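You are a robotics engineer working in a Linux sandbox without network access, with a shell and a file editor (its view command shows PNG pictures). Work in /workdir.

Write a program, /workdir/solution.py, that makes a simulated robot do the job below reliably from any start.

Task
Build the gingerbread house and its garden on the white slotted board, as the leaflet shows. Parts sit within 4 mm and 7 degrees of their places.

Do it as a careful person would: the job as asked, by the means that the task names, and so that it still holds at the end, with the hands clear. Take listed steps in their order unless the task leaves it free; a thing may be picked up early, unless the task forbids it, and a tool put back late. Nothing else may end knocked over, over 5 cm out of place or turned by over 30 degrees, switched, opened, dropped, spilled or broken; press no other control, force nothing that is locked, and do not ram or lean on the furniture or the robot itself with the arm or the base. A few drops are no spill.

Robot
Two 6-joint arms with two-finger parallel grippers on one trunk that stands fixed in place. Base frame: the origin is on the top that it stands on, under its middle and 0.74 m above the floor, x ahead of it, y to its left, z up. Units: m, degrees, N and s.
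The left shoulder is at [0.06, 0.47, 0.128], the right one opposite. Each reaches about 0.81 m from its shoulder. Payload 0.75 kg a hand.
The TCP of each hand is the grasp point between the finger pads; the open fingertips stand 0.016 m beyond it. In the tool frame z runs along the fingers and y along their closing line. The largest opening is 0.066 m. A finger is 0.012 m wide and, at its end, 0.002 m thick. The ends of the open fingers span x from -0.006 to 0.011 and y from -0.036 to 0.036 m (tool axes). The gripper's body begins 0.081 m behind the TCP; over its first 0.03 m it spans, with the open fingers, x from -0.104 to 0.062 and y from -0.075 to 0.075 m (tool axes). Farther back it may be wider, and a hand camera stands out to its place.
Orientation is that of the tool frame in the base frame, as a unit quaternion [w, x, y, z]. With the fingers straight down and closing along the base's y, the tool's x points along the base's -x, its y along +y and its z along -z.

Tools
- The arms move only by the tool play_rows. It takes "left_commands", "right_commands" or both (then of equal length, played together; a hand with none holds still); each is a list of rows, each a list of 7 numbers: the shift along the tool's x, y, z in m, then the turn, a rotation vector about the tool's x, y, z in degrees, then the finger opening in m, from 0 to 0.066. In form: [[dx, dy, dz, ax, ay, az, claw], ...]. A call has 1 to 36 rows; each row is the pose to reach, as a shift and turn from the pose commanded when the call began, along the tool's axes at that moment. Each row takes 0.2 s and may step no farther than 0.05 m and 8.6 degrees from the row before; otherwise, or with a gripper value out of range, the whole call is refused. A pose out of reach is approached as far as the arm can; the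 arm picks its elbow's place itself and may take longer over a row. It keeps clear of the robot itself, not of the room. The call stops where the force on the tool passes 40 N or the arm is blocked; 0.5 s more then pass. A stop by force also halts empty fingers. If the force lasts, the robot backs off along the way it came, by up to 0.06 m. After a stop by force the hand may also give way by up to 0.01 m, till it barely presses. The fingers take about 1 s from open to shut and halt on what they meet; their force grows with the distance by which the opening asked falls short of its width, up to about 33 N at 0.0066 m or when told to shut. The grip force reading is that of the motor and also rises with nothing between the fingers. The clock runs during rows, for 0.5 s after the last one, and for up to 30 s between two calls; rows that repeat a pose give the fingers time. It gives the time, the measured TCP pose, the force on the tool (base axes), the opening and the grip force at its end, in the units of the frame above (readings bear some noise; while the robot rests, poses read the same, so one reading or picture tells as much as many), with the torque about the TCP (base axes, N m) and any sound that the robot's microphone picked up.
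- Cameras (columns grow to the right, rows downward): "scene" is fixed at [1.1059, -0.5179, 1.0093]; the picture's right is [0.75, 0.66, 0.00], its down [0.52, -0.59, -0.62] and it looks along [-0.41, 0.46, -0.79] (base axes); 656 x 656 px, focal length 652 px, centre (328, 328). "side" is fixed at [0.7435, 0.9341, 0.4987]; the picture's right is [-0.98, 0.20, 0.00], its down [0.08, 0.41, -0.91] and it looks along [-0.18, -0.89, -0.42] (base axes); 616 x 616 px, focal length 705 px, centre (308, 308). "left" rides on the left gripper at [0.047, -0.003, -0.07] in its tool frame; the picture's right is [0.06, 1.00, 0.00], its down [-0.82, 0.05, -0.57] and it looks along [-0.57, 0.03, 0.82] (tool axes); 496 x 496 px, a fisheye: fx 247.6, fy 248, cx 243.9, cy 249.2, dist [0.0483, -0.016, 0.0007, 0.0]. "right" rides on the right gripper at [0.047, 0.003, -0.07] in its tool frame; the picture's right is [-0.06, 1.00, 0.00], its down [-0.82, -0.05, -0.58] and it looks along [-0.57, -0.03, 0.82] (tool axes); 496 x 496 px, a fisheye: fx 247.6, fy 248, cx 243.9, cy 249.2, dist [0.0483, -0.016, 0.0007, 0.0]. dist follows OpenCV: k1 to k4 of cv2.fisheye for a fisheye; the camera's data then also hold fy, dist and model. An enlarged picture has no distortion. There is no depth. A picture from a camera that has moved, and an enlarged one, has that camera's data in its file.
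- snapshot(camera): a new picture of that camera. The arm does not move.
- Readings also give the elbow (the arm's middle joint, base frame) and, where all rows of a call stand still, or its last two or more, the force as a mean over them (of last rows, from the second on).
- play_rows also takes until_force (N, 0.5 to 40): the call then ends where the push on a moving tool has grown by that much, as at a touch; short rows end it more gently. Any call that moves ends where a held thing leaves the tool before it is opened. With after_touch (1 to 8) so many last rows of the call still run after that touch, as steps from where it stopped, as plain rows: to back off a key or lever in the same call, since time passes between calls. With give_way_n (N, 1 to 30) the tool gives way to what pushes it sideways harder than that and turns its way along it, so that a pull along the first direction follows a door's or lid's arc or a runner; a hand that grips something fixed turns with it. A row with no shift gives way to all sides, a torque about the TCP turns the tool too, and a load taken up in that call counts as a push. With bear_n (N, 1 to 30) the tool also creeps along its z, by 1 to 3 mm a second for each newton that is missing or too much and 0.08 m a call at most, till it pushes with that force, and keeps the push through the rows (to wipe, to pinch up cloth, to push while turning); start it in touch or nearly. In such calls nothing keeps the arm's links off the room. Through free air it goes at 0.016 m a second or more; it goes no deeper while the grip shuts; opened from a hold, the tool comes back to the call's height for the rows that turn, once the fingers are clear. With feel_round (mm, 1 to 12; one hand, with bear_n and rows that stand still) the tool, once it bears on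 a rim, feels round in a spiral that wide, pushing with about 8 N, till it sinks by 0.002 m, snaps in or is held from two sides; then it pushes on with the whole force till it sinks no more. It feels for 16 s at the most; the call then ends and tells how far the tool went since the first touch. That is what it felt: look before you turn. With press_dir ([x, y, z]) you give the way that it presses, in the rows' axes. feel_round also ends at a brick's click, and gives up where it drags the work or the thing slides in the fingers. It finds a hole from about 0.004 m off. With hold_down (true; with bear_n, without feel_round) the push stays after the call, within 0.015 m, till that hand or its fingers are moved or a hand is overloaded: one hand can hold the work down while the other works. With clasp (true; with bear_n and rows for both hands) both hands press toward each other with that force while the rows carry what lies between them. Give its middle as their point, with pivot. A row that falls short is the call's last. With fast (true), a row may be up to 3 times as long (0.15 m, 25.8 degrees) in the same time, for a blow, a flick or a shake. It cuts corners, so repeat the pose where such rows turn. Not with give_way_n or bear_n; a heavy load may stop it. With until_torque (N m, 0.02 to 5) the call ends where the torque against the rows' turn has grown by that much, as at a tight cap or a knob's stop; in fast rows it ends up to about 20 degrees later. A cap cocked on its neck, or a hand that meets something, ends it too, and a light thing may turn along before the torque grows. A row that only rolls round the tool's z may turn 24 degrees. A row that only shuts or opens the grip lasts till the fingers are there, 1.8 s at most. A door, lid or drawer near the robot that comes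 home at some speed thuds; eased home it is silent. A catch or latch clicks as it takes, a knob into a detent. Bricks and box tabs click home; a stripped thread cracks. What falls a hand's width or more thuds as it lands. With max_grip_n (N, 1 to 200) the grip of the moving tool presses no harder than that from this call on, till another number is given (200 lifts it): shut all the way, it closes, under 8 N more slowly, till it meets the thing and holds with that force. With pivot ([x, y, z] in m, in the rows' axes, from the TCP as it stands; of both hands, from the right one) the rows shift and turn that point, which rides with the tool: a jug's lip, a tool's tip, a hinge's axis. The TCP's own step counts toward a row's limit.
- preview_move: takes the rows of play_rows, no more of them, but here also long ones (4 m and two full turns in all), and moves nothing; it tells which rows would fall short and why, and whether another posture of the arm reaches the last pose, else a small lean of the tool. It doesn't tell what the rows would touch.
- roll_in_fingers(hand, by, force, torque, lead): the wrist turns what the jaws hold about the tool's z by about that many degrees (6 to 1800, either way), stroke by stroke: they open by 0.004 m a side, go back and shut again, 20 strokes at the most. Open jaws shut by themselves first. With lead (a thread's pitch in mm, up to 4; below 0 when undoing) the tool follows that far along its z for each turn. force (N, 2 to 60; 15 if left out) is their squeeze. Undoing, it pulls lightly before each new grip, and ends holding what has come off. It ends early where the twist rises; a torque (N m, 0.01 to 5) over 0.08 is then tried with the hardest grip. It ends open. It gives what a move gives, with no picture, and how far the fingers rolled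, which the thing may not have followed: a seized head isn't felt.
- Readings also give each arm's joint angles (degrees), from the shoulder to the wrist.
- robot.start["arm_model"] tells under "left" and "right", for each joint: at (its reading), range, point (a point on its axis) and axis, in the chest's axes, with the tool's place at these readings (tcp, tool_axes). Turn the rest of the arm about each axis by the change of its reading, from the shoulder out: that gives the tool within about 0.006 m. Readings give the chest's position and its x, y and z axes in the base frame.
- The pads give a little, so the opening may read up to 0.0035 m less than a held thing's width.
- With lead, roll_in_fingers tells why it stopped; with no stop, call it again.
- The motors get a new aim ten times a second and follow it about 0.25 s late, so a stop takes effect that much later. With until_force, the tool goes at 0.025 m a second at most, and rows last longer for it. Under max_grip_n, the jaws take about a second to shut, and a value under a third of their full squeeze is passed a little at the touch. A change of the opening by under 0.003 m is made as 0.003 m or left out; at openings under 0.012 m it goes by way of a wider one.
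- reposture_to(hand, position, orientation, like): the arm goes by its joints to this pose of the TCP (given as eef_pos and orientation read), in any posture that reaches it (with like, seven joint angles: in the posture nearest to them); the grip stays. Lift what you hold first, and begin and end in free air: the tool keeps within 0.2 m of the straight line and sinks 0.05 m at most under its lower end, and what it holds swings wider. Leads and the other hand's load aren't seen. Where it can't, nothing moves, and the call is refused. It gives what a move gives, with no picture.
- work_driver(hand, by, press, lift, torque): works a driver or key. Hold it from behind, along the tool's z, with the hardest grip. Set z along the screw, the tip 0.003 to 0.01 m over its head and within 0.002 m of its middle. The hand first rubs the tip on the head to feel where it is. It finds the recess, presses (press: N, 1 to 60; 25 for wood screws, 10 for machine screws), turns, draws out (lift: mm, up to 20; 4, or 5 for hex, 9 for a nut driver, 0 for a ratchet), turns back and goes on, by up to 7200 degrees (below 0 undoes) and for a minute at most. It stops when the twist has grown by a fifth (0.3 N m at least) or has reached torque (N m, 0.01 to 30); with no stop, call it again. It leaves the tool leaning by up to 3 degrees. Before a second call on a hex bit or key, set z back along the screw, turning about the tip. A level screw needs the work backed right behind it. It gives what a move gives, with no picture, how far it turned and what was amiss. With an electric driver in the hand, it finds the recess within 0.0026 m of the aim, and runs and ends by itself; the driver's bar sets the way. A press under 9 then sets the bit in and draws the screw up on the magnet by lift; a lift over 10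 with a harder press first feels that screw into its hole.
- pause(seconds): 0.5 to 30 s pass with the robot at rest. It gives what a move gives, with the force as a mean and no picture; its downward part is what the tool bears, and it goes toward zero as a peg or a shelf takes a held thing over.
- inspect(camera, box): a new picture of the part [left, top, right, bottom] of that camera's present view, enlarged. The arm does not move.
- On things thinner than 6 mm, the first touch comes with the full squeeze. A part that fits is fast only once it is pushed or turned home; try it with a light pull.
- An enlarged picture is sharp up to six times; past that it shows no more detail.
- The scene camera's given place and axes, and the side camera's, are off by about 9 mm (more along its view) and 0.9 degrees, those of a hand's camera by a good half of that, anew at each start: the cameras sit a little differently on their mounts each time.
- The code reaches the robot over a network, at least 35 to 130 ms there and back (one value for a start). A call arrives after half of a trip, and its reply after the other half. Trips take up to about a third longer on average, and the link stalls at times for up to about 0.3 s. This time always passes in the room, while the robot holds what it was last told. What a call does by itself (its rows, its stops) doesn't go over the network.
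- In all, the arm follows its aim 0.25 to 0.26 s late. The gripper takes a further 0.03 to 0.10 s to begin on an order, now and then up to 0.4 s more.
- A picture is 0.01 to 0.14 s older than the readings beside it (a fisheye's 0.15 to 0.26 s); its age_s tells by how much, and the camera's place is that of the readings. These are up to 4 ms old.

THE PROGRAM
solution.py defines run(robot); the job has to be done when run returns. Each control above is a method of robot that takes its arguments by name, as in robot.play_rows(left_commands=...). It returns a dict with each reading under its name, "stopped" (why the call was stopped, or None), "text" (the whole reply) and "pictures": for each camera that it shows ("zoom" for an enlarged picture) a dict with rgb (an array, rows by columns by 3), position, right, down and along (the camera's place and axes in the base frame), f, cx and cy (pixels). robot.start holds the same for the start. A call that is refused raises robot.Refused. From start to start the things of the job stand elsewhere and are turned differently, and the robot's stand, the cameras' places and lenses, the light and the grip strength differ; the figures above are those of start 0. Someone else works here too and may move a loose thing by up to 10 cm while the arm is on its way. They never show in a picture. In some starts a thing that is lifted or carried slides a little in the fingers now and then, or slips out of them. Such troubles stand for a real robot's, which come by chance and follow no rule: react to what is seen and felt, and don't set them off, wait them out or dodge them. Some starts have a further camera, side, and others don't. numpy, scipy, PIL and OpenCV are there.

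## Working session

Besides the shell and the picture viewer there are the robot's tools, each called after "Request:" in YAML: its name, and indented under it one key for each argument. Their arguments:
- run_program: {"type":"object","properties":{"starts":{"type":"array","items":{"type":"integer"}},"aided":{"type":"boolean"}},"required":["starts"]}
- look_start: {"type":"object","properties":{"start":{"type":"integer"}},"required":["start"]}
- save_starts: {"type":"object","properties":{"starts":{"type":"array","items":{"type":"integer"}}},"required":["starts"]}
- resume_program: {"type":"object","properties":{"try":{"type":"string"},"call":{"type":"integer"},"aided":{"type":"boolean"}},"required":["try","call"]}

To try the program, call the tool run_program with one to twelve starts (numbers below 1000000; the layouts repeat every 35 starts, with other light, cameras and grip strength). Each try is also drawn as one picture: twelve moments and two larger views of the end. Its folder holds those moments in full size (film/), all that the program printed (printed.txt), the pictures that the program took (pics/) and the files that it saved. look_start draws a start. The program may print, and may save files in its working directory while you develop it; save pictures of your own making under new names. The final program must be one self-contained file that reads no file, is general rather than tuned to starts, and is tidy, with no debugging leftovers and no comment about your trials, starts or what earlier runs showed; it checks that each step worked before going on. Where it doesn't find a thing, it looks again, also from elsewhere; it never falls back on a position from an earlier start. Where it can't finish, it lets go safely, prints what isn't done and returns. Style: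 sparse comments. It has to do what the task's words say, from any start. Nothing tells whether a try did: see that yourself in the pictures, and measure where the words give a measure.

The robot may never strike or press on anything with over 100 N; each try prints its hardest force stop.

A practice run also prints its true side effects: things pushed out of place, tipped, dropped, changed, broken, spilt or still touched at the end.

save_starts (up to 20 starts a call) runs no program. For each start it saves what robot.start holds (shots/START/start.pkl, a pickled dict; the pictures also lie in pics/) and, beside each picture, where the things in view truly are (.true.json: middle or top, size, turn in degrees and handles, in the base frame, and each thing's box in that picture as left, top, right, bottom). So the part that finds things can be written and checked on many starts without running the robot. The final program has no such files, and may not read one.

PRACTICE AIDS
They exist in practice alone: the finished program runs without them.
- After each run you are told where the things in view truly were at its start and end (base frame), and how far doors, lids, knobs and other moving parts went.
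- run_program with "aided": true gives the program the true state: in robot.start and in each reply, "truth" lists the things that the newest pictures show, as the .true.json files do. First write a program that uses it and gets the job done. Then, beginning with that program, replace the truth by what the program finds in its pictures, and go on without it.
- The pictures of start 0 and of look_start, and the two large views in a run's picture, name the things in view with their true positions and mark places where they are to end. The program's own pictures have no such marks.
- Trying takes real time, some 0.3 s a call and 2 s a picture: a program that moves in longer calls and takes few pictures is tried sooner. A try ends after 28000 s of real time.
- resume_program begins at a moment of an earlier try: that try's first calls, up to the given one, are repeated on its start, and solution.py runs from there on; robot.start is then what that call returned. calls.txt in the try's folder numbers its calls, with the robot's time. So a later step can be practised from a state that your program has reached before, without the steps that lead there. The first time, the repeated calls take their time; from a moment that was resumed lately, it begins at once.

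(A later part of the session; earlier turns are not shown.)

```bash
cd /workdir && wc src/*.py && cat src/a_geom.py
```

```text
   345   2097  15377 src/a_geom.py
   360   2429  19041 src/b_vision.py
   144    919   7358 src/c_find.py
   268   1698  13733 src/d_arm.py
   185   1340   9868 src/e_plan.py
   350   2146  18370 src/f_world.py
   335   2219  18259 src/g_hands.py
   189   1349  10621 src/h_push.py
   213   1024   9465 src/i_job.py
  2389  15221 122092 total
"""Builds the gingerbread house and its garden. Lengths are in mm, angles in radians."""
import contextlib
import functools
import itertools

import cv2
import numpy as np
from scipy.spatial import ConvexHull
from scipy.spatial.transform import Rotation

cv2.setNumThreads(1)
norm = np.linalg.norm
rad = np.radians
DEG = np.pi / 180
UP = np.array([0., 0, 1])


# ---------------------------------------------------------------- poses

def turn(axis, angle):
    i, j = ((1, 2), (2, 0), (0, 1))[axis]
    T = np.zeros(np.shape(angle) + (4, 4))
    T[..., axis, axis] = T[..., 3, 3] = 1
    T[..., i, i] = T[..., j, j] = np.cos(angle)
    T[..., j, i] = np.sin(angle)
    T[..., i, j] = -T[..., j, i]
    return T


def shift(x=0., y=0., z=0.):
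    T = np.eye(4)
    T[:3, 3] = x, y, z
    return T


def at(x, y, z=0., yaw=0.):
    return shift(x, y, z) @ turn(2, rad(yaw))


def inv(T):
    I = np.zeros_like(T)
    I[..., :3, :3] = np.swapaxes(T[..., :3, :3], -1, -2)
    I[..., :3, 3:] = -I[..., :3, :3] @ T[..., :3, 3:]
    I[..., 3, 3] = 1
    return I


def apply(T, points):
    return np.asarray(points) @ np.swapaxes(T[..., :3, :3], -1, -2) + (T[:3, 3] if T.ndim == 2 else T[..., None, :3, 3])


def from_twist(v):
    T = shift(*v[:3])
    T[:3, :3] = Rotation.from_rotvec(v[3:]).as_matrix()
    return T


def to_twist(T):
    return np.r_[T[:3, 3], Rotation.from_matrix(T[:3, :3]).as_rotvec()]


def about(point, T):
    return shift(*point) @ T @ shift(*-np.asarray(point, float))


def blend(A, B, k):
    return A @ from_twist(k * to_twist(inv(A) @ B))


def apart(A, B):
    v = to_twist(inv(A) @ B)
    return norm(v[:3]), norm(v[3:])


def unit(v):
    return v / np.maximum(norm(v, axis=-1, keepdims=True), 1e-12)


def wrap(a):
    return (a + np.pi) % (2 * np.pi) - np.pi


def spread(*sigma):
    """The covariance of a pose from its six deviations in mm and degrees."""
    return np.diag(np.square(np.multiply(sigma, [1, 1, 1, DEG, DEG, DEG])))


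def adjoint(T):
    R = T[:3, :3]
    return np.block([[R, np.cross(T[:3, 3], R.T).T], [np.zeros((3, 3)), R]])


def yaw_of(T):
    return np.arctan2(T[1, 0], T[0, 0])


# ---------------------------------------------------------------- shapes

TEAL, WHITE, GINGER, GREEN, RED, PINK, BLUE, DARK, WOOD, CREAM, ANY = COLOURS = range(11)


class Shape:
    """A union of convex pieces, each given as (corner points, colour), with samples along its edges.

    Rims are the outlines of slots or icing on its faces: (polygon, the plane's frame, the colour round it).
    """

    def __init__(self, pieces, rims=(), ball=None, step=1.5, bevel=1., grain=4.):
        self.ball, self.bevel = ball, bevel
        self.pieces = [(np.array(p, float), ball[2] if c is None else c) for p, c in pieces]
        planes, edges = [], []
        for points, colour in pieces:
            faces, lines = self.facets(np.array(points, float))
            planes.append(faces)
            edges += [(*line, colour, False) for line in lines if colour is not None]
        for outline, T, colour in rims:
            outline = apply(T, np.c_[outline, np.zeros(len(outline))])
            for a, b in zip(outline, np.roll(outline, -1, 0)):
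                edges.append((a, b, T[:3, 2], unit(np.cross(T[:3, 2], b - a)), colour, True))
        self.faces = [faces.astype(np.float32) for faces in planes]
        self.planes = np.vstack(self.faces)
        self.first = np.cumsum([0] + [len(p) for p in planes[:-1]])
        self.corners = np.vstack([p for p, _ in pieces]).astype(float)
        self.low, self.high = self.corners.min(0), self.corners.max(0)
        self.centre = (self.low + self.high) / 2
        self.radius = norm(self.corners - self.centre, axis=1).max()
        rows = []
        for a, b, n1, n2, colour, rim in edges:
            n = max(1, round(norm(b - a) / step))
            line = np.r_[unit(b - a), n1, n2, colour, rim, norm(b - a) / n]
            rows.append(np.c_[a + np.outer((np.arange(n) + .5) / n, b - a), np.tile(line, (n, 1))])
        rows = np.vstack(rows)
        p, n1, n2 = rows[:, :3], rows[:, 6:9], rows[:, 9:12]
        buried = np.min([self.distance(p + .3 * unit(d)) for d in (n1 + n2, n1 - n2, n2 - n1)], 0) < 0
        self.edges = rows[~buried | (rows[:, 13] > 0)]
        cloud = np.vstack([self.corners, self.edges[self.edges[:, 13] == 0, :3]])
        self.cloud = cloud[np.unique(np.floor(cloud / grain + .31), axis=0, return_index=True)[1]]

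    @staticmethod
    def facets(points):
        hull = ConvexHull(points)
        eq = hull.equations
        lines = []
        for i, neighbours in enumerate(hull.neighbors):
            for k, j in enumerate(neighbours):
                if i < j and eq[i, :3] @ eq[j, :3] < .9995:
                    a, b = points[np.delete(hull.simplices[i], k)]
                    lines.append((a, b, eq[i, :3], eq[j, :3]))
        return eq[np.unique(eq.round(3) + 0., axis=0, return_index=True)[1]], lines

    @functools.lru_cache(None)
    def skin(self, count):
        """Samples of the surface: point, normal, colour and area."""
        rows = []
        for points, colour in self.pieces:
            hull = ConvexHull(points)
            for t, eq in zip(points[hull.simplices], hull.equations):
                rows.append(np.r_[t.ravel(), eq[:3], colour, norm(np.cross(t[1] - t[0], t[2] - t[0])) / 2])
        rows, i = np.array(rows), np.arange(count) + .5
        area = np.cumsum(rows[:, 13])
        rows = rows[np.searchsorted(area, i / count * area[-1])]
        a, b = i * .754878 % 1, i * .56984 % 1
        weights = np.c_[np.minimum(a, b), np.abs(a - b), 1 - np.maximum(a, b)]
        p = np.einsum('nk,nki->ni', weights, rows[:, :9].reshape(-1, 3, 3))
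        return np.c_[p, rows[:, 9:13], np.full(count, area[-1] / count)][self.distance(p + .3 * rows[:, 9:12]) > 0]

    def heights(self, points):
        return points.astype(np.float32) @ self.planes[:, :3].T + self.planes[:, 3]

    def distance(self, points):
        p = np.ones((4, points.size // 3), np.float32)
        p[:3] = points.reshape(-1, 3).T
        return functools.reduce(np.minimum, [(faces @ p).max(0) for faces in self.faces]).reshape(points.shape[:-1])

    def entry(self, points, eye, margin=0.):
        """For each piece, how far along the way from each point to the eye it is left (-1 if missed)."""
        b = self.heights(points) - margin
        slope = self.heights(eye) - margin - b
        t = -b / np.where(np.abs(slope) < 1e-6, 1e-6, slope)
        enter = np.maximum.reduceat(np.where(slope <= -1e-6, t, 0), self.first, axis=1)
        leave = np.minimum.reduceat(np.where(slope > -1e-6, t, 1), self.first, axis=1)
        return np.where(np.maximum(enter, 0) < np.minimum(leave, 1), leave, -1)


def box(x, y, z):
    return list(itertools.product(*[(-v, v) if np.isscalar(v) else v for v in (x, y, z)]))


def arc(radius, z, first=-90, last=90):
    return [(radius * np.cos(a), z + radius * np.sin(a)) for a in rad(np.arange(first, last + 1, 15))]


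def rod(radius, z0, z1):
    return [(x, y, z) for x, y in arc(radius, 0, 0, 345) for z in (z0, z1)]


def plate(colour, whole, paired=(), icing=()):
    """An 8 mm biscuit from half outlines (x, z) that span its middle or stand on both sides of it."""
    pieces = [[(s * x, y, z) for x, z in half for s in (-1, 1) for y in (-4, 4)] for half in whole]
    pieces += [[(s * x, y, z) for x, z in half for y in (-4, 4)] for half in paired for s in (-1, 1)]
    rims = [(outline, at(0, 0, 0, a) @ turn(0, rad(90)) @ shift(z=4.4), colour) for outline in icing for a in (0, 180)]
    return Shape([(p, colour) for p in pieces], rims)


def lollipop(colour):
    ring = [(np.cos(a), np.sin(a)) for a in rad(np.arange(0, 360, 45))]
    ball = [(BALL * np.cos(e) * x, BALL * np.cos(e) * y, STICK + BALL * np.sin(e))
            for e in rad([-68, -23, 23, 68]) for x, y in ring]
    return Shape([(rod(1.2, 0, 1) + rod(2.5, 2, STICK), WHITE), (ball, None)], ball=(np.array([0, 0, STICK]), BALL, colour))


def slotted(size, colour, seats, extra=()):
    rims = [(np.multiply([(-1, -1), (-1, 1), (1, 1), (1, -1)], size[:2]) / 2, shift(z=size[2]), colour)]
    for kind, T in seats:
        half, top = TAB.get(kind, 0) + .3, T @ shift(z=size[2] - T[2, 3])
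        if kind in TAB:
            rims.append(([(-half, -4.3), (half, -4.3), (half, 4.3), (-half, 4.3)], top, colour))
        elif not extra:
            rims.append((arc(2.8, 0, 0, 345)[::2], top, colour))
    return Shape([(box(size[0] / 2, size[1] / 2, (5.5, size[2])), colour), *extra], rims, step=2., bevel=0., grain=8.)


BALL, STICK = 11., 51.5
LOLLIPOPS = {'blue lollipop': BLUE, 'red lollipop': RED, 'green lollipop': GREEN}
TAB = {'wall': 30, 'gable': 45, 'door': 14, 'ridge': 59, 'notched tree': 15, 'pointed tree': 15,
       'snowman': 13, 'man': 13, 'fence': 25}
BOARD_TOP, RACK_TOP, FLOOR = 20., 14., 6.
HOUSE = at(-20, 35, FLOOR, 90)
ROOF = turn(0, rad(40)) @ shift(0, 32, 0)

# The leaflet's steps in order: each part and its place on the board.
STEPS = [
    ('wall', at(-59, 35, FLOOR, 90)), ('wall', at(19, 35, FLOOR, 90)),
    ('gable', at(-20, 80, FLOOR)), ('gable', at(-20, -10, FLOOR)),
    ('door', at(-20, -22.7, FLOOR)),
    ('roof', HOUSE @ shift(0, -55, 66.5) @ ROOF), ('roof', HOUSE @ at(0, 55, 66.5, 180) @ ROOF),
    ('ridge', HOUSE @ shift(z=86)), ('chimney', HOUSE @ shift(z=115)),
    ('notched tree', at(95, 55, FLOOR)), ('pointed tree', at(95, 55, BOARD_TOP, 90)),
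    ('snowman', at(106, -22, FLOOR)), ('man', at(52, -32, FLOOR)),
    ('blue lollipop', at(-115, 50, FLOOR)), ('red lollipop', at(-52, -52, FLOOR)),
    ('green lollipop', at(10, -52, FLOOR)),
    ('fence', at(-123, -45, FLOOR, 90)), ('fence', at(-90, -84, FLOOR)),
    ('fence', at(35, -84, FLOOR)), ('fence', at(98, -84, FLOOR))]
BUILDING, GARDEN = range(9), range(9, 20)
BOARD_SEATS = [(k, T) for k, T in STEPS if T[2, 3] == FLOOR]
RACK_SEATS = {
    'house rack': [(k, at(x, y, 5, 90)) for k, x, y in (
        ('wall', -40, -88), ('wall', -100, 88), ('gable', -40, 55), ('gable', -100, -55),
        ('door', 18, -112), ('ridge', 18, 65))],
    'garden rack': [(k, at(x, y, 5, 90)) for k, x, y in (
        ('notched tree', -80, -55), ('pointed tree', -80, 55), ('fence', 28, -82), ('man', 28, 0),
        ('snowman', 28, 80), ('fence', 82, -82), ('fence', 82, 0), ('fence', 82, 82),
        ('green lollipop', -26, -75), ('blue lollipop', -26, 0), ('red lollipop', -26, 75))]}

SHAPES = {
    'board': slotted((270, 200, BOARD_TOP), WHITE, BOARD_SEATS),
    'house rack': slotted((270, 280, RACK_TOP), TEAL, RACK_SEATS['house rack']),
    'garden rack': slotted((220, 240, RACK_TOP), TEAL, RACK_SEATS['garden rack'],
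                           [(box((-34, -18), (y - 8, y + 8), (10, 22)), TEAL) for y in (-75, 0, 75)]),
    'leaflet': Shape([([(x, y, z) for y in (-209, 209) for x, z in ((0, 0), (-150, 262), (-160, 0))], WHITE)],
                     step=3., bevel=0., grain=12.),
    'wall': plate(GINGER, [[(30, 0), (30, 20)], [(40, 14.3), (40, 72)]]),
    'gable': plate(GINGER, [[(45, 0), (45, 60)], [(45, 50.3), (57.3, 59.7), (55, 66.5), (22.2, 94)]],
                   [[(4.5, 90), (4.5, 100), (7.5, 103), (11.5, 103), (27, 90)],
                    [(57.3, 59.7), (64.5, 68.8), (60.7, 72), (51.5, 63.1)]]),
    'door': plate(DARK, [[(14, 0)] + arc(14, 44, 0)],
                  icing=[[(8.8, 15), (11.2, 15)] + arc(11.2, 44, 0, 180) + [(-11.2, 15), (-8.8, 15)] + arc(8.8, 44, 0, 180)[::-1]]),
    'ridge': plate(GINGER, [[(59, 6.3), (59, 38)], [(38, 0), (40, 2), (40, 10)]],
                   [[(52, 0), (50, 2), (50, 10), (59, 10), (59, 0)],
                    [(12.5, 30), (12.5, 40), (14.5, 42), (59, 42), (59, 30)]]),
    'notched tree': plate(GREEN, [[(15, 0), (15, 30)], [(30.5, 22), (17.3, 48.3)]],
                          [[(4.5, 44), (25.5, 44), (14, 65.7), (4.5, 65.7)],
                           [(4.5, 60), (18.5, 65.7), (8.5, 83.5), (6.5, 83.5), (4.5, 81.5)]]),
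    'pointed tree': plate(GREEN, [[(23.1, 35.3), (14.3, 52.5)], [(18.5, 52.5), (0, 82)]],
                          [[(6.5, 0), (4.5, 2), (4.5, 12), (15, 12), (15, 0)],
                           [(4.5, 8.5), (31, 8.5), (17.1, 35.3), (4.5, 35.3)],
                           [(4.5, 30.7), (25.5, 30.7), (20.7, 40), (4.5, 40)]]),
    'snowman': plate(CREAM, [[(13, 0), (13, 20)], arc(17, 29), arc(11, 53)]),
    'man': plate(GINGER, [[(13, 0), (13, 17), (8, 31)], [(8, 25), (8, 50)], [(8, 37.5), (19, 40), (21, 44), (19.5, 48), (8, 48.5)], arc(9.2, 57)]),
    'fence': plate(GINGER, [[(25, 0), (25, 36.5)]],
                   [[(x - 6.25, 36.5), (x, 43), (x + 6.25, 36.5), (x, 30)] for x in (6.25, 18.75)]),
    'roof': Shape([(box(59, 31.5, (0, 6)), GINGER), (rod(11, 4, 23.4), PINK)]),
    'chimney': Shape([(box(11.75, 11.75, (9, 28.5)), RED), (box(11.75, (4.5, 11.75), (0, 12)), RED),
                      (box(11.75, (-11.75, -4.5), (0, 12)), RED), (box(12.6, 12.6, (28.5, 33)), WHITE)]),
    **{kind: lollipop(colour) for kind, colour in LOLLIPOPS.items()}}


def section(x0, x1, y0, y1, z):
    return box((x0, x1), (y0, y1), (z,))


# The gripper in its tool frame; the finger is the one on the +y side, shut.
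KNUCKLE = section(-16.8, 17.3, 4.5, 20.6, -28)
FINGER_TIP = section(-1.2, 8.5, .1, 1.8, 15.5) + KNUCKLE
FINGER_ROOT = KNUCKLE + section(-21, 29, 6.2, 26, -44) + section(-24, 29, 7.7, 26, -58) + section(-16, 24, 8, 26, -78)
FINGERS = [Shape([(np.array(p) * [1, side, 1], DARK) for p in (FINGER_TIP, FINGER_ROOT)], bevel=0.) for side in (1, -1)]
TIPS = [Shape([(np.array(FINGER_TIP) * [1, side, 1], DARK)], step=.7, bevel=0.) for side in (1, -1)]
for tip in TIPS:
    tip.edges = tip.edges[tip.edges[:, 2] > -24]
PALM = [Shape([(box(*size), DARK)], step=8., grain=8.) for size in (
    ((46, 66), 8, (-88, -66)), ((-14, 26), 75, (-105, -73)), ((-28, 37), 27, (-215, -88)),
    ((-104, -50), 24, (-140, -92)), ((-50, -28), 15, (-135, -110)))]
LINKS = [Shape([(box(*size), DARK)], step=15., grain=15.) for size in (((-80, 25), 40, (0, 330)), (28, 35, (-20, 310)))]
PAD = np.array([3.7, 0, 12])
SIGHT = unit(PAD - [47, 0, -70])


class Body:
    """A thing, a tool or a camera, posed in the frame of its parent."""

    def __init__(self, kind, T, parent=None, shape=None):
        self.kind, self.parent, self.shape = kind, parent, shape or SHAPES.get(kind)
        self.pivot = np.zeros(3) if self.shape is None else self.shape.centre
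        self.T, self.cov, self.margin = T, np.zeros((6, 6)), .5

    @property
    def T(self):
        return self.rel if self.parent is None else self.parent.T @ self.rel

    @T.setter
    def T(self, T):
        self.rel = T if self.parent is None else inv(self.parent.T) @ T

    @property
    def centre(self):
        return apply(self.T, self.shape.centre)

    def attach(self, parent):
        T, self.parent = self.T, parent
        self.T = T

    def doubt(self, *sigma, frame=None):
        A = np.eye(6) if frame is None else adjoint(inv(self.T @ shift(*self.pivot)) @ frame)
        self.cov = self.cov + A @ spread(*sigma) @ A.T

    def frozen(self):
        twin = Body(self.kind, self.T, None, self.shape)
        twin.margin = self.margin
        return twin

    def line(self):
        return [self] + ([] if self.parent is None else self.parent.line())

    def distance(self, points):
        return self.shape.distance(apply(inv(self.T), points))
```

```bash
cd /workdir && cat src/i_job.py
```

```text
# ---------------------------------------------------------------- the job

class Job(Pusher):
    """Goes through the leaflet's steps. Neither arm reaches the whole board, so the board is slid to each in turn."""

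    def __init__(self, robot):
        super().__init__(robot)
        self.built, self.home, self.benches = {}, {}, {}

    def persist(self, action, *args):
        """Carries an action out; after a trouble it takes stock and tries again."""
        trouble = None
        for self.setbacks in range(7):
            try:
                if trouble:
                    self.recover(trouble)
                return action(*args)
            except (Interrupted, self.robot.Refused, np.linalg.LinAlgError) as error:
                trouble = error
                troubled(self, action, trouble)  #D
        raise Failed(trouble)

    def recover(self, trouble):
        if isinstance(trouble, Missing):
            self.lose(trouble.args[0])
        for arm in self.arms.values():
            if arm.held:
                arm.grip(0)
                if arm.width < 3:
                    self.lose(arm.held)
                    arm.held = None
            self.disengage(arm)
            self.withdraw(arm)
        self.take_stock()
        for arm in self.arms.values():
            if arm.held and isinstance(trouble, Awkward):
                self.stow(arm.held)

    def take_stock(self, closer=()):
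        """Finds what has moved, and strikes off the steps whose parts turn up away from their places."""
        self.audit(closer)
        self.hunt(self.lost)
        board = self.named('board')[0]
        for i, part in list(self.built.items()):
            far, turned = astray(part, board.T @ STEPS[i][1])
            if part in self.things and (far > 7 or turned > rad(15)):
                log('UNBUILT', part.kind, far, np.degrees(turned))  #D
                del self.built[i]
                continue
            if part in self.lost:
                self.regain(part)
            part.parent, part.rel = board, STEPS[i][1]

    def bench(self, arm, steps):
        """The nearest place for the board at which this arm can do these steps."""
        board, leaflet = self.named('board')[0], self.named('leaflet')
        x0, y0 = board.T[:2, 3]
        best = (np.inf, None)
        for y in arm.side * np.arange(110, 251, 20):
            xs = np.arange(max(425, x0 - .45 * abs(y - y0)), 560, 5)
            for x in xs:
                T = shift(x, y) @ turn(2, yaw_of(board.T))
                way = np.array([blend(board.T, T, k) for k in np.linspace(.3, 1, 8)])
                if clearance(board.shape, way, leaflet, 20, table=False).min() > 12:
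                    break
            things, worst = [Body('board', T)] + leaflet + [Body(k, T @ S) for k, S in STEPS], 0
            for i in steps:
                kind, S = STEPS[i]
                costs = grasps(kind)[2]
                stance = Stance(arm, kind, (T @ S)[None], things[:i + 1 + len(leaflet)], SUNK.get(kind, 14) + 25, costs < 4)
                worst = max(worst, choose(costs, stance)[0])
                if worst == np.inf:
                    break
            best = min(best, (min(worst, 99) - abs(y) / 1000, T), key=lambda b: b[0])
            if worst < 4.2:
                break
        log('bench', arm.name, best[0], tw(best[1]))  #D
        return best[1]

    def berth(self, arm, rack):
        """Where the rack leaves room for the board at this arm's bench."""
        edge = (apply(self.benches[arm], SHAPES['board'].corners)[:, 1] * arm.side).max()
        dy = arm.side * max(edge + 28 + rack.shape.high[1] - arm.side * rack.T[1, 3], 0)
        x = np.clip(465, rack.T[0, 3] - .4 * abs(dy), rack.T[0, 3] + .2 * abs(dy))
        return at(x, rack.T[1, 3] + dy, 0, np.degrees(yaw_of(rack.T)) * .3)

    def open_steps(self, steps=range(len(STEPS))):
        return [i for i in steps if i not in self.built]

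    def sits(self, part, seat):
        far, turned = astray(part, self.named('board')[0].T @ seat)
        if part.kind == 'ridge' and (far > 4 or abs(part.T[2, 0]) > rad(2)):
            return False
        return far < 3 and turned < rad(6) if part.kind == 'roof' else far < 6 and turned < rad(12)

    def scrutinise(self, arm, part, seat):
        """Looks from two sides at a part that may be in its seat after all."""
        before, views = part.T, []
        for _ in range(2):
            views += self.peer(arm, part.centre, views, 200)
        part.T, part.cov = self.named('board')[0].T @ seat, spread(1.5, 1.5, 2, 1, 1, 1)
        self.loosen(part)
        fit = self.observe(views + [self.zoom(part.centre, 200)], part)
        if not fit.sound or fit.share(part) < .4:
            part.T = before

    def step(self, arm, steps):
        i = self.open_steps(steps)[0]
        board, (kind, seat) = self.named('board')[0], STEPS[i]
        if miss(board.T, self.benches[arm]) > 35:
            self.slide(board, self.benches[arm], 20)
        self.withdraw(self.arms['left' if arm.side < 0 else 'right'])
        if arm.held and arm.held.kind != kind:
            self.stow(arm.held)
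        parts = [p for p in self.named(kind) if p not in self.built.values()]
        if not parts:
            raise Interrupted('no %s is to be found' % kind)
        goals = (board.T @ seat)[None]
        part = arm.held or min(parts, key=lambda p: (p.parent is not board, parts[1:] and self.plan(arm, p, goals)[0]))
        if not arm.held and astray(part, goals[0])[0] < 12:
            self.scrutinise(arm, part, seat)
        if arm.held or not self.sits(part, seat):
            self.fetch(arm, part, board, seat[None])
            self.fit_in(arm, board, seat[None])
            if not self.sits(part, seat):
                raise Interrupted('the %s is not in its place' % kind)
        part.parent, part.rel, self.built[i] = board, seat, part
        checkpoint(self, 'step%d' % i)  #D

    def inspect(self, arm):
        """Looks at the work from two sides and from the fixed camera."""
        board, views = self.named('board')[0], []
        for _ in range(2):
            views += self.peer(arm, apply(board.T, (0, -25, 40)), views)
        self.withdraw(arm)
        self.take_stock(views)

    def build(self, arm, steps):
        self.persist(self.slide, self.named('board')[0], self.benches[arm], 15)
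        if steps is GARDEN:
            self.lanes = []
        checkpoint(self, 'bench_' + arm.name)  #D
        for _ in range(2 * len(steps)):
            self.persist(self.step, arm, steps)
            if not self.open_steps(steps):
                self.persist(self.inspect, arm)
            if not self.open_steps(steps):
                return
        raise Failed('parts do not stay in their places')

    def make_room(self):
        """Chooses a bench for each arm, and slides the racks aside."""
        right, left = self.arms['right'], self.arms['left']
        board, house, garden = [self.named(k)[0] for k in BASES]
        self.benches = {right: self.bench(right, BUILDING), left: self.bench(left, GARDEN)}
        berths = {garden: self.berth(left, garden), house: self.berth(right, house)}
        ways = [(rack, rack.T, T) for rack, T in berths.items()]
        ways += [(board, T, self.benches[right]) for T in (board.T, self.benches[left])]
        self.lanes = [Body(base.kind, blend(start, end, k)) for base, start, end in ways for k in (0, .25, .5, .75, 1)]
        for rack, T in berths.items():
            self.persist(self.slide, rack, T, 22)

    def put_back(self):
        for base in [self.named(k)[0] for k in BASES]:
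            self.persist(self.slide, base, self.home[base], 25)
        for arm in self.arms.values():
            self.persist(self.withdraw, arm)

    def work(self):
        if not self.things:  #D
            self.survey()  #I
            self.home = {b: b.T for b in self.named(*BASES)}  #I
            checkpoint(self, 'survey')  #D
        for _ in range(3):
            if _ or not self.benches:  #D
                self.make_room()  #I
            for arm, steps in zip(self.arms.values(), (BUILDING, GARDEN)):
                if self.open_steps(steps):
                    self.build(arm, steps)
            checkpoint(self, 'built')  #D
            self.put_back()
            self.persist(self.inspect, self.arms['left'])
            log('DONE', self.open_steps(), [round(float(miss(b.T, self.home[b]))) for b in self.home])  #D
            if not self.open_steps():
                return

    def wind_up(self):
        """Puts down what is held, and leaves the table as orderly as it can."""
        for arm in self.arms.values():
            with contextlib.suppress(Failed):
                if arm.held:
                    self.persist(lambda: arm.held and self.stow(arm.held))
                self.persist(self.withdraw, arm)
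        with contextlib.suppress(Failed):
            if self.home:
                self.put_back()

    def report(self):
        undone = [STEPS[i][0] for i in self.open_steps()]
        undone += ['putting the %s back' % b.kind for b, T in self.home.items() if apart(b.T, T)[0] > 45 or apart(b.T, T)[1] > rad(27)]
        print('Not done: ' + ', '.join(undone) if undone else 'The house and its garden are built.')


def run(robot):
    job = Job(robot)
    try:
        job.work()
    except (Failed, Interrupted) as reason:
        print('Stopped because %s.' % reason)
        job.wind_up()
    job.report()
```

```bash
cd /workdir && cat src/g_hands.py
```

```text
# ---------------------------------------------------------------- picking and placing

# How far a part sinks into its place from the first touch.
SUNK = {'roof': 6, 'ridge': 26, 'chimney': 13, 'pointed tree': 70}


class Hands(World):
    """Picks things up and fits them."""

    def plan(self, arm, part, goals, extra=0., care=1.):
        """The best way to one of these goals: its cost, the tool's pose on the part, the width gripped, and the goal."""
        tools, widths, costs = grasps(part.kind)
        turns, here = symmetries(part.kind), Stance(arm, part.kind, part.T[None], self.things)
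        there = Stance(arm, part.kind, goals, self.others(part), SUNK.get(part.kind, 14) + 25, np.isfinite(here.cost.min(1)))
        there.cost += np.repeat(np.broadcast_to(extra, len(goals)), len(turns))
        cost, g, i, j = choose(care * costs + self.whim(len(costs)), here, there)
        return cost, turns[i] @ tools[g], widths[g], there.poses[j] @ inv(turns[i])

    def resting_places(self, arm, part):
        """Poses in which the part would lie still on the table, clear of everything and of the ways of the bases."""
        others = self.others(part) + self.lanes
        grid = np.array([(x, y * arm.side, 10) for x in range(230, 601, 10) for y in range(0, 521, 10)], float)
        free = np.min([b.distance(grid) for b in others], 0)
        merit = np.minimum(free, 65) - .4 * np.maximum(np.abs(norm((grid - arm.base[:3, 3])[:, :2], axis=1) - 390) - 120, 0)
        merit -= .02 * norm(grid - part.centre, axis=1)
        if part.kind in LOLLIPOPS:
            attitudes = [turn(1, rad(80.3))]
        else:
            attitudes = rests(part.kind)[:3 if part.kind == 'chimney' else 1]
        poses = []
        for _ in range(4):
            spot = grid[merit.argmax()]
            merit[norm(grid - spot, axis=1) < 60] = -np.inf
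            for R, yaw in itertools.product(attitudes, range(0, 360, 30)):
                T = at(*spot[:2], 0, yaw) @ R @ shift(*-part.shape.centre)
                poses.append(shift(z=-apply(T, part.shape.corners)[:, 2].min()) @ T)
        poses = np.array(poses)
        return poses[clearance(part.shape, poses, others, 20, table=False) > 16]

    def detour(self, arm, part, goals=None):
        """Plans to put the part down where it can be taken anew, and adds the cost of going on to the goals from there."""
        others, costs, best = self.others(part), grasps(part.kind)[2], (np.inf,)
        stations = [(self.table, self.resting_places(arm, part), .3, 0)] if part.kind not in TAB else []
        if goals is not None:
            onward = costs + Stance(arm, part.kind, goals, others).by_grasp()
            stations += [(rack, np.array(self.seats(rack, part.kind)), 1, 3) for rack in self.named(*RACK_SEATS)]
        for base, seats, care, toll in stations:
            if len(seats):
                again = Stance(arm, part.kind, base.T @ seats, others, wanted=costs < 6)
                rest = 25 + again.by_pose(costs, len(seats))
                if goals is not None:
                    rest = np.minimum(rest, again.by_pose(onward, len(seats)))
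                best = min(best, (*self.plan(arm, part, base.T @ seats, rest + toll, care), base), key=lambda b: b[0])
        return best

    def set_aside(self, arm, part, plan):
        log('ASIDE', part.kind, plan[0], *plan[1:] and (plan[4].kind, apply(plan[3], part.shape.centre), 'tilt', np.degrees(np.arccos(-plan[1][2, 2])), apply(plan[1], PAD)))  #D
        if plan[0] == np.inf:
            raise Interrupted('the %s cannot be set aside' % part.kind)
        _, tool, width, pose, base = plan
        self.pick(arm, part, tool, width)
        (self.lay if base is self.table else self.fit_in)(arm, base, (inv(base.T) @ pose)[None])

    def fetch(self, arm, part, base, seats):
        """Takes the part so that it can go to one of these seats on the base, after putting it down elsewhere if need be."""
        for toll in (1, 4, 9, np.inf):
            if arm.held is part:
                return
            cost, tool, width, _ = self.plan(arm, part, base.T @ seats)
            detour = self.detour(arm, part, base.T @ seats) if cost > 6 + toll else (np.inf,)
            log('FETCH', part.kind, cost, detour[0], apply(tool, PAD), 'tilt', np.degrees(np.arccos(-tool[2, 2])))  #D
            if detour[0] + toll < cost:
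                self.set_aside(arm, part, detour)
            elif cost < np.inf:
                return self.pick(arm, part, tool, width)
            else:
                break
        raise Interrupted('the %s cannot be brought to its place' % part.kind)

    def destination(self, arm, base, seats):
        """The seat, with the part turned one way or another, that suits best as the part sits in the hand."""
        part = arm.held
        seats = (seats[:, None] @ symmetries(part.kind)).reshape(-1, 4, 4)
        T = base.T @ seats @ inv(part.rel)
        q = arm.joints(np.stack([T, T @ shift(z=-18), T @ shift(z=-45), shift(z=SUNK.get(part.kind, 14) + 25) @ T], 1))
        cost = strain(q, rad(3)).max(1) + 20 * (np.ptp(q[..., 5], axis=1) > 3) + .4 * norm(q[:, 0] - arm.q, axis=1)
        best = np.argsort(cost)[:min(30, np.isfinite(cost).sum())]
        if len(best):
            free = room(arm, q[best, :3].reshape(-1, 6), self.others(part), gape(arm.width), 9).reshape(-1, 3).min(1)
            cost = cost[best] + np.where(free < (.5 if part.kind in SUNK else -2.5), np.inf, ((9 - free) / 3.5) ** 2)
            if cost.min() < np.inf:
                return seats[best[cost.argmin()]]
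        raise Awkward('the %s sits badly in the hand' % part.kind)

    def pick(self, arm, part, tool, width):
        back = max(0, tool[:3, 2] @ tool[:3, 3] - (part.shape.corners @ tool[:3, 2]).min()) + 30
        back = next(b for b in (back, .7 * back, 25) if b == 25 or np.isfinite(strain(arm.joints(part.T @ tool @ shift(z=-b - 20)))))
        self.travel(arm, arm.joints(part.T @ tool @ shift(z=-back - 20)), gape(width))
        arm.move(part.T @ tool @ shift(z=-back))
        self.loosen(part)
        expected, fit = part.T, self.observe([self.glance(arm)], part)
        if not fit.sound or fit.share(part) < max(.55 * bool(part.shape.ball) - .08 * self.setbacks, .3):
            raise Missing(part)
        far, turned = apart(expected @ tool, part.T @ tool)
        if (far > 12 or turned > rad(12)) and room(arm, arm.joints(part.T @ tool)[None], self.things, gape(width), 3)[0] < 0:
            raise Interrupted('the %s has moved' % part.kind)
        for _ in range(3):
            arm.move(part.T @ tool @ shift(z=-14), part.T @ tool)
            if norm(apply(arm.tool.T, PAD) - apply(part.T @ tool, PAD)) < 2.2:
                break
            log('  again', tw(inv(part.T @ tool) @ arm.tool.T))  #D
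        arm.grip(0)
        log('  gripped', arm.width, arm.reply[arm.name + '_grasp_force'], tw(inv(part.T @ tool) @ arm.tool.T))  #D
        if not .8 * width - 2.5 < arm.width < width + 4:
            arm.grip(gape(width))
            arm.move(arm.tool.T @ shift(z=-back))
            raise Missing(part)
        error = to_twist(shift(*-PAD) @ inv(arm.tool.T) @ part.T @ tool @ shift(*PAD))
        part.parent, part.rel = arm.tool, about(PAD, from_twist(error * [1, 0, 1, 0, 1, 0])) @ inv(tool)
        arm.held, part.cov = part, np.zeros((6, 6))
        arm.carry(shift(z=36) @ part.T)

    def measure(self, arm):
        """Finds how the held part sits in the hand."""
        part = arm.held
        part.doubt(*(1.5, .2, 1.5, 3, 5, 3) if part.shape.ball else (2, .2, 2.5, .7, 3, .7), frame=arm.tool.T @ shift(*PAD))
        fit = self.observe([self.glance(arm), self.zoom(part.centre, 170)], part)
        if not fit.sound:
            raise Interrupted('the pictures do not show what is expected')
        if part.kind == 'chimney':
            self.tell_sides(part, fit.views)
        return fit

    def display(self, arm):
        """Lifts and turns the held part so that the fixed camera sees it well."""
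        part, choices = arm.held, [(0, raised(arm, arm.q, 70))]
        poses = [shift(z=z) @ about(part.centre, turn(2, rad(a))) @ arm.tool.T for z in (70, 110) for a in range(-90, 91, 30)]
        for q in arm.joints(np.array(poses)):
            if np.isfinite(strain(q)) and room(arm, q[None], self.others(part), arm.width, 12, part)[0] > 10:
                arm.tool.T = arm.poses(q)[2]
                facing = abs(part.T[:3, 1] @ unit(self.scene.T[:3, 3] - part.centre)) if part.kind in TAB else 1
                shown = len(self.whole.edges(part, self.things + arm.fingers + arm.palm, .5))
                choices.append((shown * (min(facing, .4) + .2) / (4 + strain(q) + norm(q - arm.q)), q))
        arm.locate(arm.q)
        self.travel(arm, max(choices, key=lambda c: c[0])[1])

    def hover(self, arm, pose, exact=True):
        """Brings the held part to a pose and measures how it sits in the hand; tells if that is as expected."""
        def approach():
            above = arm.joints(shift(z=22) @ pose() @ inv(part.rel))
            if apart(part.T, pose())[0] > 45 or apart(part.T, pose())[1] > rad(25):
                self.travel(arm, above if np.isfinite(strain(above)) else raised(arm, arm.joints(pose() @ inv(part.rel)), 22))
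            arm.carry(pose())

        def as_expected():
            far, turned = apart(expected, part.rel)
            return far < 7 and turned < rad(9) if exact else far < 12 and turned < rad(25)

        part, expected = arm.held, arm.held.rel
        approach()
        fit = self.measure(arm)
        confirmed = fit.seen(part, views=fit.views[1:]) > 40 and fit.share(part, views=fit.views[1:]) > .4
        if fit.share(part) > .3 and (confirmed or apart(expected, part.rel)[0] < 3.5 or not exact):
            return as_expected()
        log('  display', apart(expected, part.rel)[0], fit.seen(part, views=fit.views[1:]), fit.share(part, views=fit.views[1:]))  #D
        part.rel = expected
        self.display(arm)
        if self.measure(arm).share(part) < .3:
            raise Awkward('the %s is not to be made out in the hand' % part.kind)
        if not as_expected():
            return False
        approach()
        return self.observe([self.glance(arm)]).sound

    def release(self, arm, parent, seat=None):
        """Lets go, backs off, and looks how the part has come to rest."""
        part = arm.held
        arm.relax()
        part.attach(parent)
        arm.held = None
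        arm.grip(gape(arm.width))
        arm.move(arm.tool.T @ shift(z=-18), arm.tool.T @ shift(z=-45))
        if seat is None:
            part.doubt(2, 2, 2, 2, 2, 2)
        else:
            part.rel, part.cov = seat, spread(.5, .5, 1.5, 0, 0, 0)
            self.loosen(part)
        fit = self.observe([self.glance(arm), self.zoom(part.centre, 200)], part)
        if fit.sound and fit.seen(part) > 20 and fit.share(part) < .25:
            raise Missing(part)

    def lay(self, arm, base, seats):
        """Sets the held part down on the table or on top of a base."""
        def pose(height):
            return shift(z=height) @ base.T @ seat

        part = arm.held
        for _ in range(4):
            try:
                seat = self.destination(arm, base, seats)
            except Awkward:
                base, seats = self.table, self.resting_places(arm, part)
                seat = self.destination(arm, base, seats)
            if self.hover(arm, lambda: pose(14), exact=False):
                break
        else:
            raise Awkward('the %s does not stay still in the hand' % part.kind)
        arm.carry(pose(3), pace=5)
        arm.carry(pose(-2), pace=3, touching=True)
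        self.release(arm, None)
        self.lodge(part)

    def slot_in(self, arm, base, seat, attempt):
        """Lowers one corner of the tab, slides it across until it drops into the slot, then brings the rest in."""
        part, half, depth = arm.held, TAB[arm.held.kind], base.shape.high[2] - seat[2, 3]
        lean, wide = min(rad(9), 3.5 / half), min(attempt, 2)

        def pose(inset, aside, height, k=1.):
            corner = shift(end * (half - inset), side * aside, depth + height)
            return base.T @ seat @ corner @ turn(1, end * lean * k) @ shift(-end * half)

        def corner():
            return apply(inv(base.T @ seat) @ part.T, (end * half, 0, 0)) - (end * half, 0, depth)

        ways, outward = [], np.sign(((base.T @ seat)[:3, 3] - arm.base[:3, 3]) @ (base.T @ seat)[:3, :3])
        for end, side in itertools.product((1, -1), repeat=2):
            q = arm.joints(np.array([pose(3, 10, 14), pose(3, 5, -5), pose(3, -5, -5)]) @ inv(part.rel))
            free = room(arm, q[:1], self.others(part), arm.width, 8, part)[0]
            cost = strain(q).max() + ((8 - free) / 3) ** 2 - .2 * end * outward[0] + .1 * side * outward[1]
            ways.append((cost, end, side))
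        ways = [way for way in sorted(ways) if way[0] <= min(ways)[0] + 4]
        _, end, side = ways[attempt % len(ways)]
        if not self.hover(arm, lambda: pose(3, 10, 14)):
            return False
        arm.carry(pose(3 + wide, 2.5 + wide, 7), pose(3 + wide, 2.5 + wide, 2.5), pace=5)
        log('  above', corner(), end, side)  #D
        sweep = [pose(3 + wide, 2.5 + wide, -4), pose(3 + wide, -4 - wide, -5)] + [pose(3, 5 + wide, -7)] * (attempt > 0)
        arm.carry(*sweep, pose(3, 0, -7.5), pose(-3, 0, -10), pace=1.6, touching=True)
        log('  swept', corner(), arm.reply[arm.name + '_wrist_force'])  #D
        aside = corner()[1] * side
        if -6.5 < corner()[2] < -2.7:
            arm.carry(pose(-4.5, aside, -8, .35), pose(2, aside, -9.5, .2), pose(-2, aside, -11, .15), pace=2, touching=True)
            log('  rocked', corner(), arm.reply[arm.name + '_wrist_force'])  #D
        if corner()[2] < -5:
            arm.carry(pose(-2, aside, -depth, 0), pose(0, aside, -depth - 7, 0), pace=4, touching=True)
            log('  pressed', corner(), arm.reply[arm.name + '_wrist_force'])  #D
            if corner()[2] < 3.5 - depth:
                return True
        arm.relax()
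        arm.carry(shift(z=12 - corner()[2]) @ part.T)
        return False

    def sink_in(self, arm, base, seat, attempt):
        """Lowers the part straight into a place whose chamfers guide it, trying a little aside if it catches."""
        part = arm.held
        sunk = SUNK.get(part.kind, BOARD_TOP - FLOOR) if base.kind == 'board' else 17

        def pose(height, x=0., y=0.):
            return base.T @ seat @ shift(x, y, height)

        def place():
            return (inv(base.T @ seat) @ part.T)[:3, 3]

        def press():
            wide, deep = {'ridge': (4.5, 0), 'chimney': (4.5, 2)}.get(part.kind, (3, 3))
            while True:
                x, y, z = place()
                depth = z - 15 if z > 13 else -4
                arm.carry(pose(depth, x / 2, y / 2), pace=5, touching=True)
                log('  pressed', depth, place(), arm.reply[arm.name + '_wrist_force'])  #D
                caught = place()[2]
                if (depth + 8 if z > 13 else .3) < caught < min(sunk - 5, 12):
                    ring = [pose(caught - 3, wide * np.cos(a), deep * np.sin(a)) for a in np.arange(0, 9, .785)]
                    arm.carry(pose(caught - 3), *ring, pose(caught - 3), pose(depth), pace=2.5, touching=True)
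                    log('  wiggled', place(), arm.reply[arm.name + '_wrist_force'])  #D
                if z <= 13 or place()[2] > depth + 8:
                    return place()[2] < min(1.5 + .7 * attempt, 4)

        if not self.hover(arm, lambda: pose(sunk + (20 if part.shape.ball else 12))):
            return False
        for tap, aside in enumerate((0, .9, 1.3), 3 * attempt):
            aim = aside * np.array([np.cos(2.4 * tap), np.sin(2.4 * tap)])
            for _ in range(3):
                arm.carry(pose(sunk + 8, *aim), pose(sunk + 3, *aim), pace=4)
                log('  above', aim, place(), tw(inv(base.T @ seat) @ part.T)[3:])  #D
                if norm(place()[:2] - aim) < 1.2:
                    break
            arm.carry(pose(sunk - 6, *aim), pace=2.5, touching=True)
            log('  touched', place(), arm.reply[arm.name + '_wrist_force'])  #D
            if place()[2] < sunk - 3.5:
                if press():
                    return True
                break
        arm.relax()
        arm.carry(shift(z=sunk + 10 - place()[2]) @ part.T)
        return False

    def roof_on(self, arm, base, seat, attempt):
        """Lays the roof on the gables a little too high, and slides it down to their lugs."""
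        part, uphill, along, touch = arm.held, np.sign(seat[2, 1]), 0., 0.

        def pose(up, height):
            return base.T @ seat @ shift(along, uphill * up, touch + height)

        if not self.hover(arm, lambda: pose(5, 20)):
            return False
        for _ in range(3):
            arm.carry(pose(3.5, 9), pose(3.5, 4), pace=5)
            log('  above', tw(inv(base.T @ seat) @ part.T), uphill)  #D
            arm.carry(pose(3.5, -1.5), pose(-1.5, -2), pace=2, touching=True)
            log('  laid', tw(inv(base.T @ seat) @ part.T), arm.reply[arm.name + '_wrist_force'])  #D
            off = (inv(base.T @ seat) @ part.T)[:3, 3]
            if abs(off[0]) < 1.3 + .2 * attempt and norm(off) < 4.5:
                return True
            if 1 < off[2] - touch and off[2] < 3.5:
                touch = off[2]
            else:
                along -= .6 * off[0]
            arm.carry(part.T @ shift(0, uphill * 3, 6), pace=5)
        return False

    def fit_in(self, arm, base, seats):
        """Puts the held part into one of these seats and lets go."""
        part = arm.held
        slotted = part.kind in TAB and (part.kind not in SUNK or base.kind != 'board')
        way = self.slot_in if slotted else self.roof_on if part.kind == 'roof' else self.sink_in
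        for attempt in range(6):
            seat = self.destination(arm, base, seats)
            if way(arm, base, seat, attempt):
                self.release(arm, base, None if part.kind == 'roof' else seat)
                log('RESULT', part.kind, tw(inv(seat) @ part.rel), attempt)  #D
                return
        raise Awkward('the %s does not go in' % part.kind)
```

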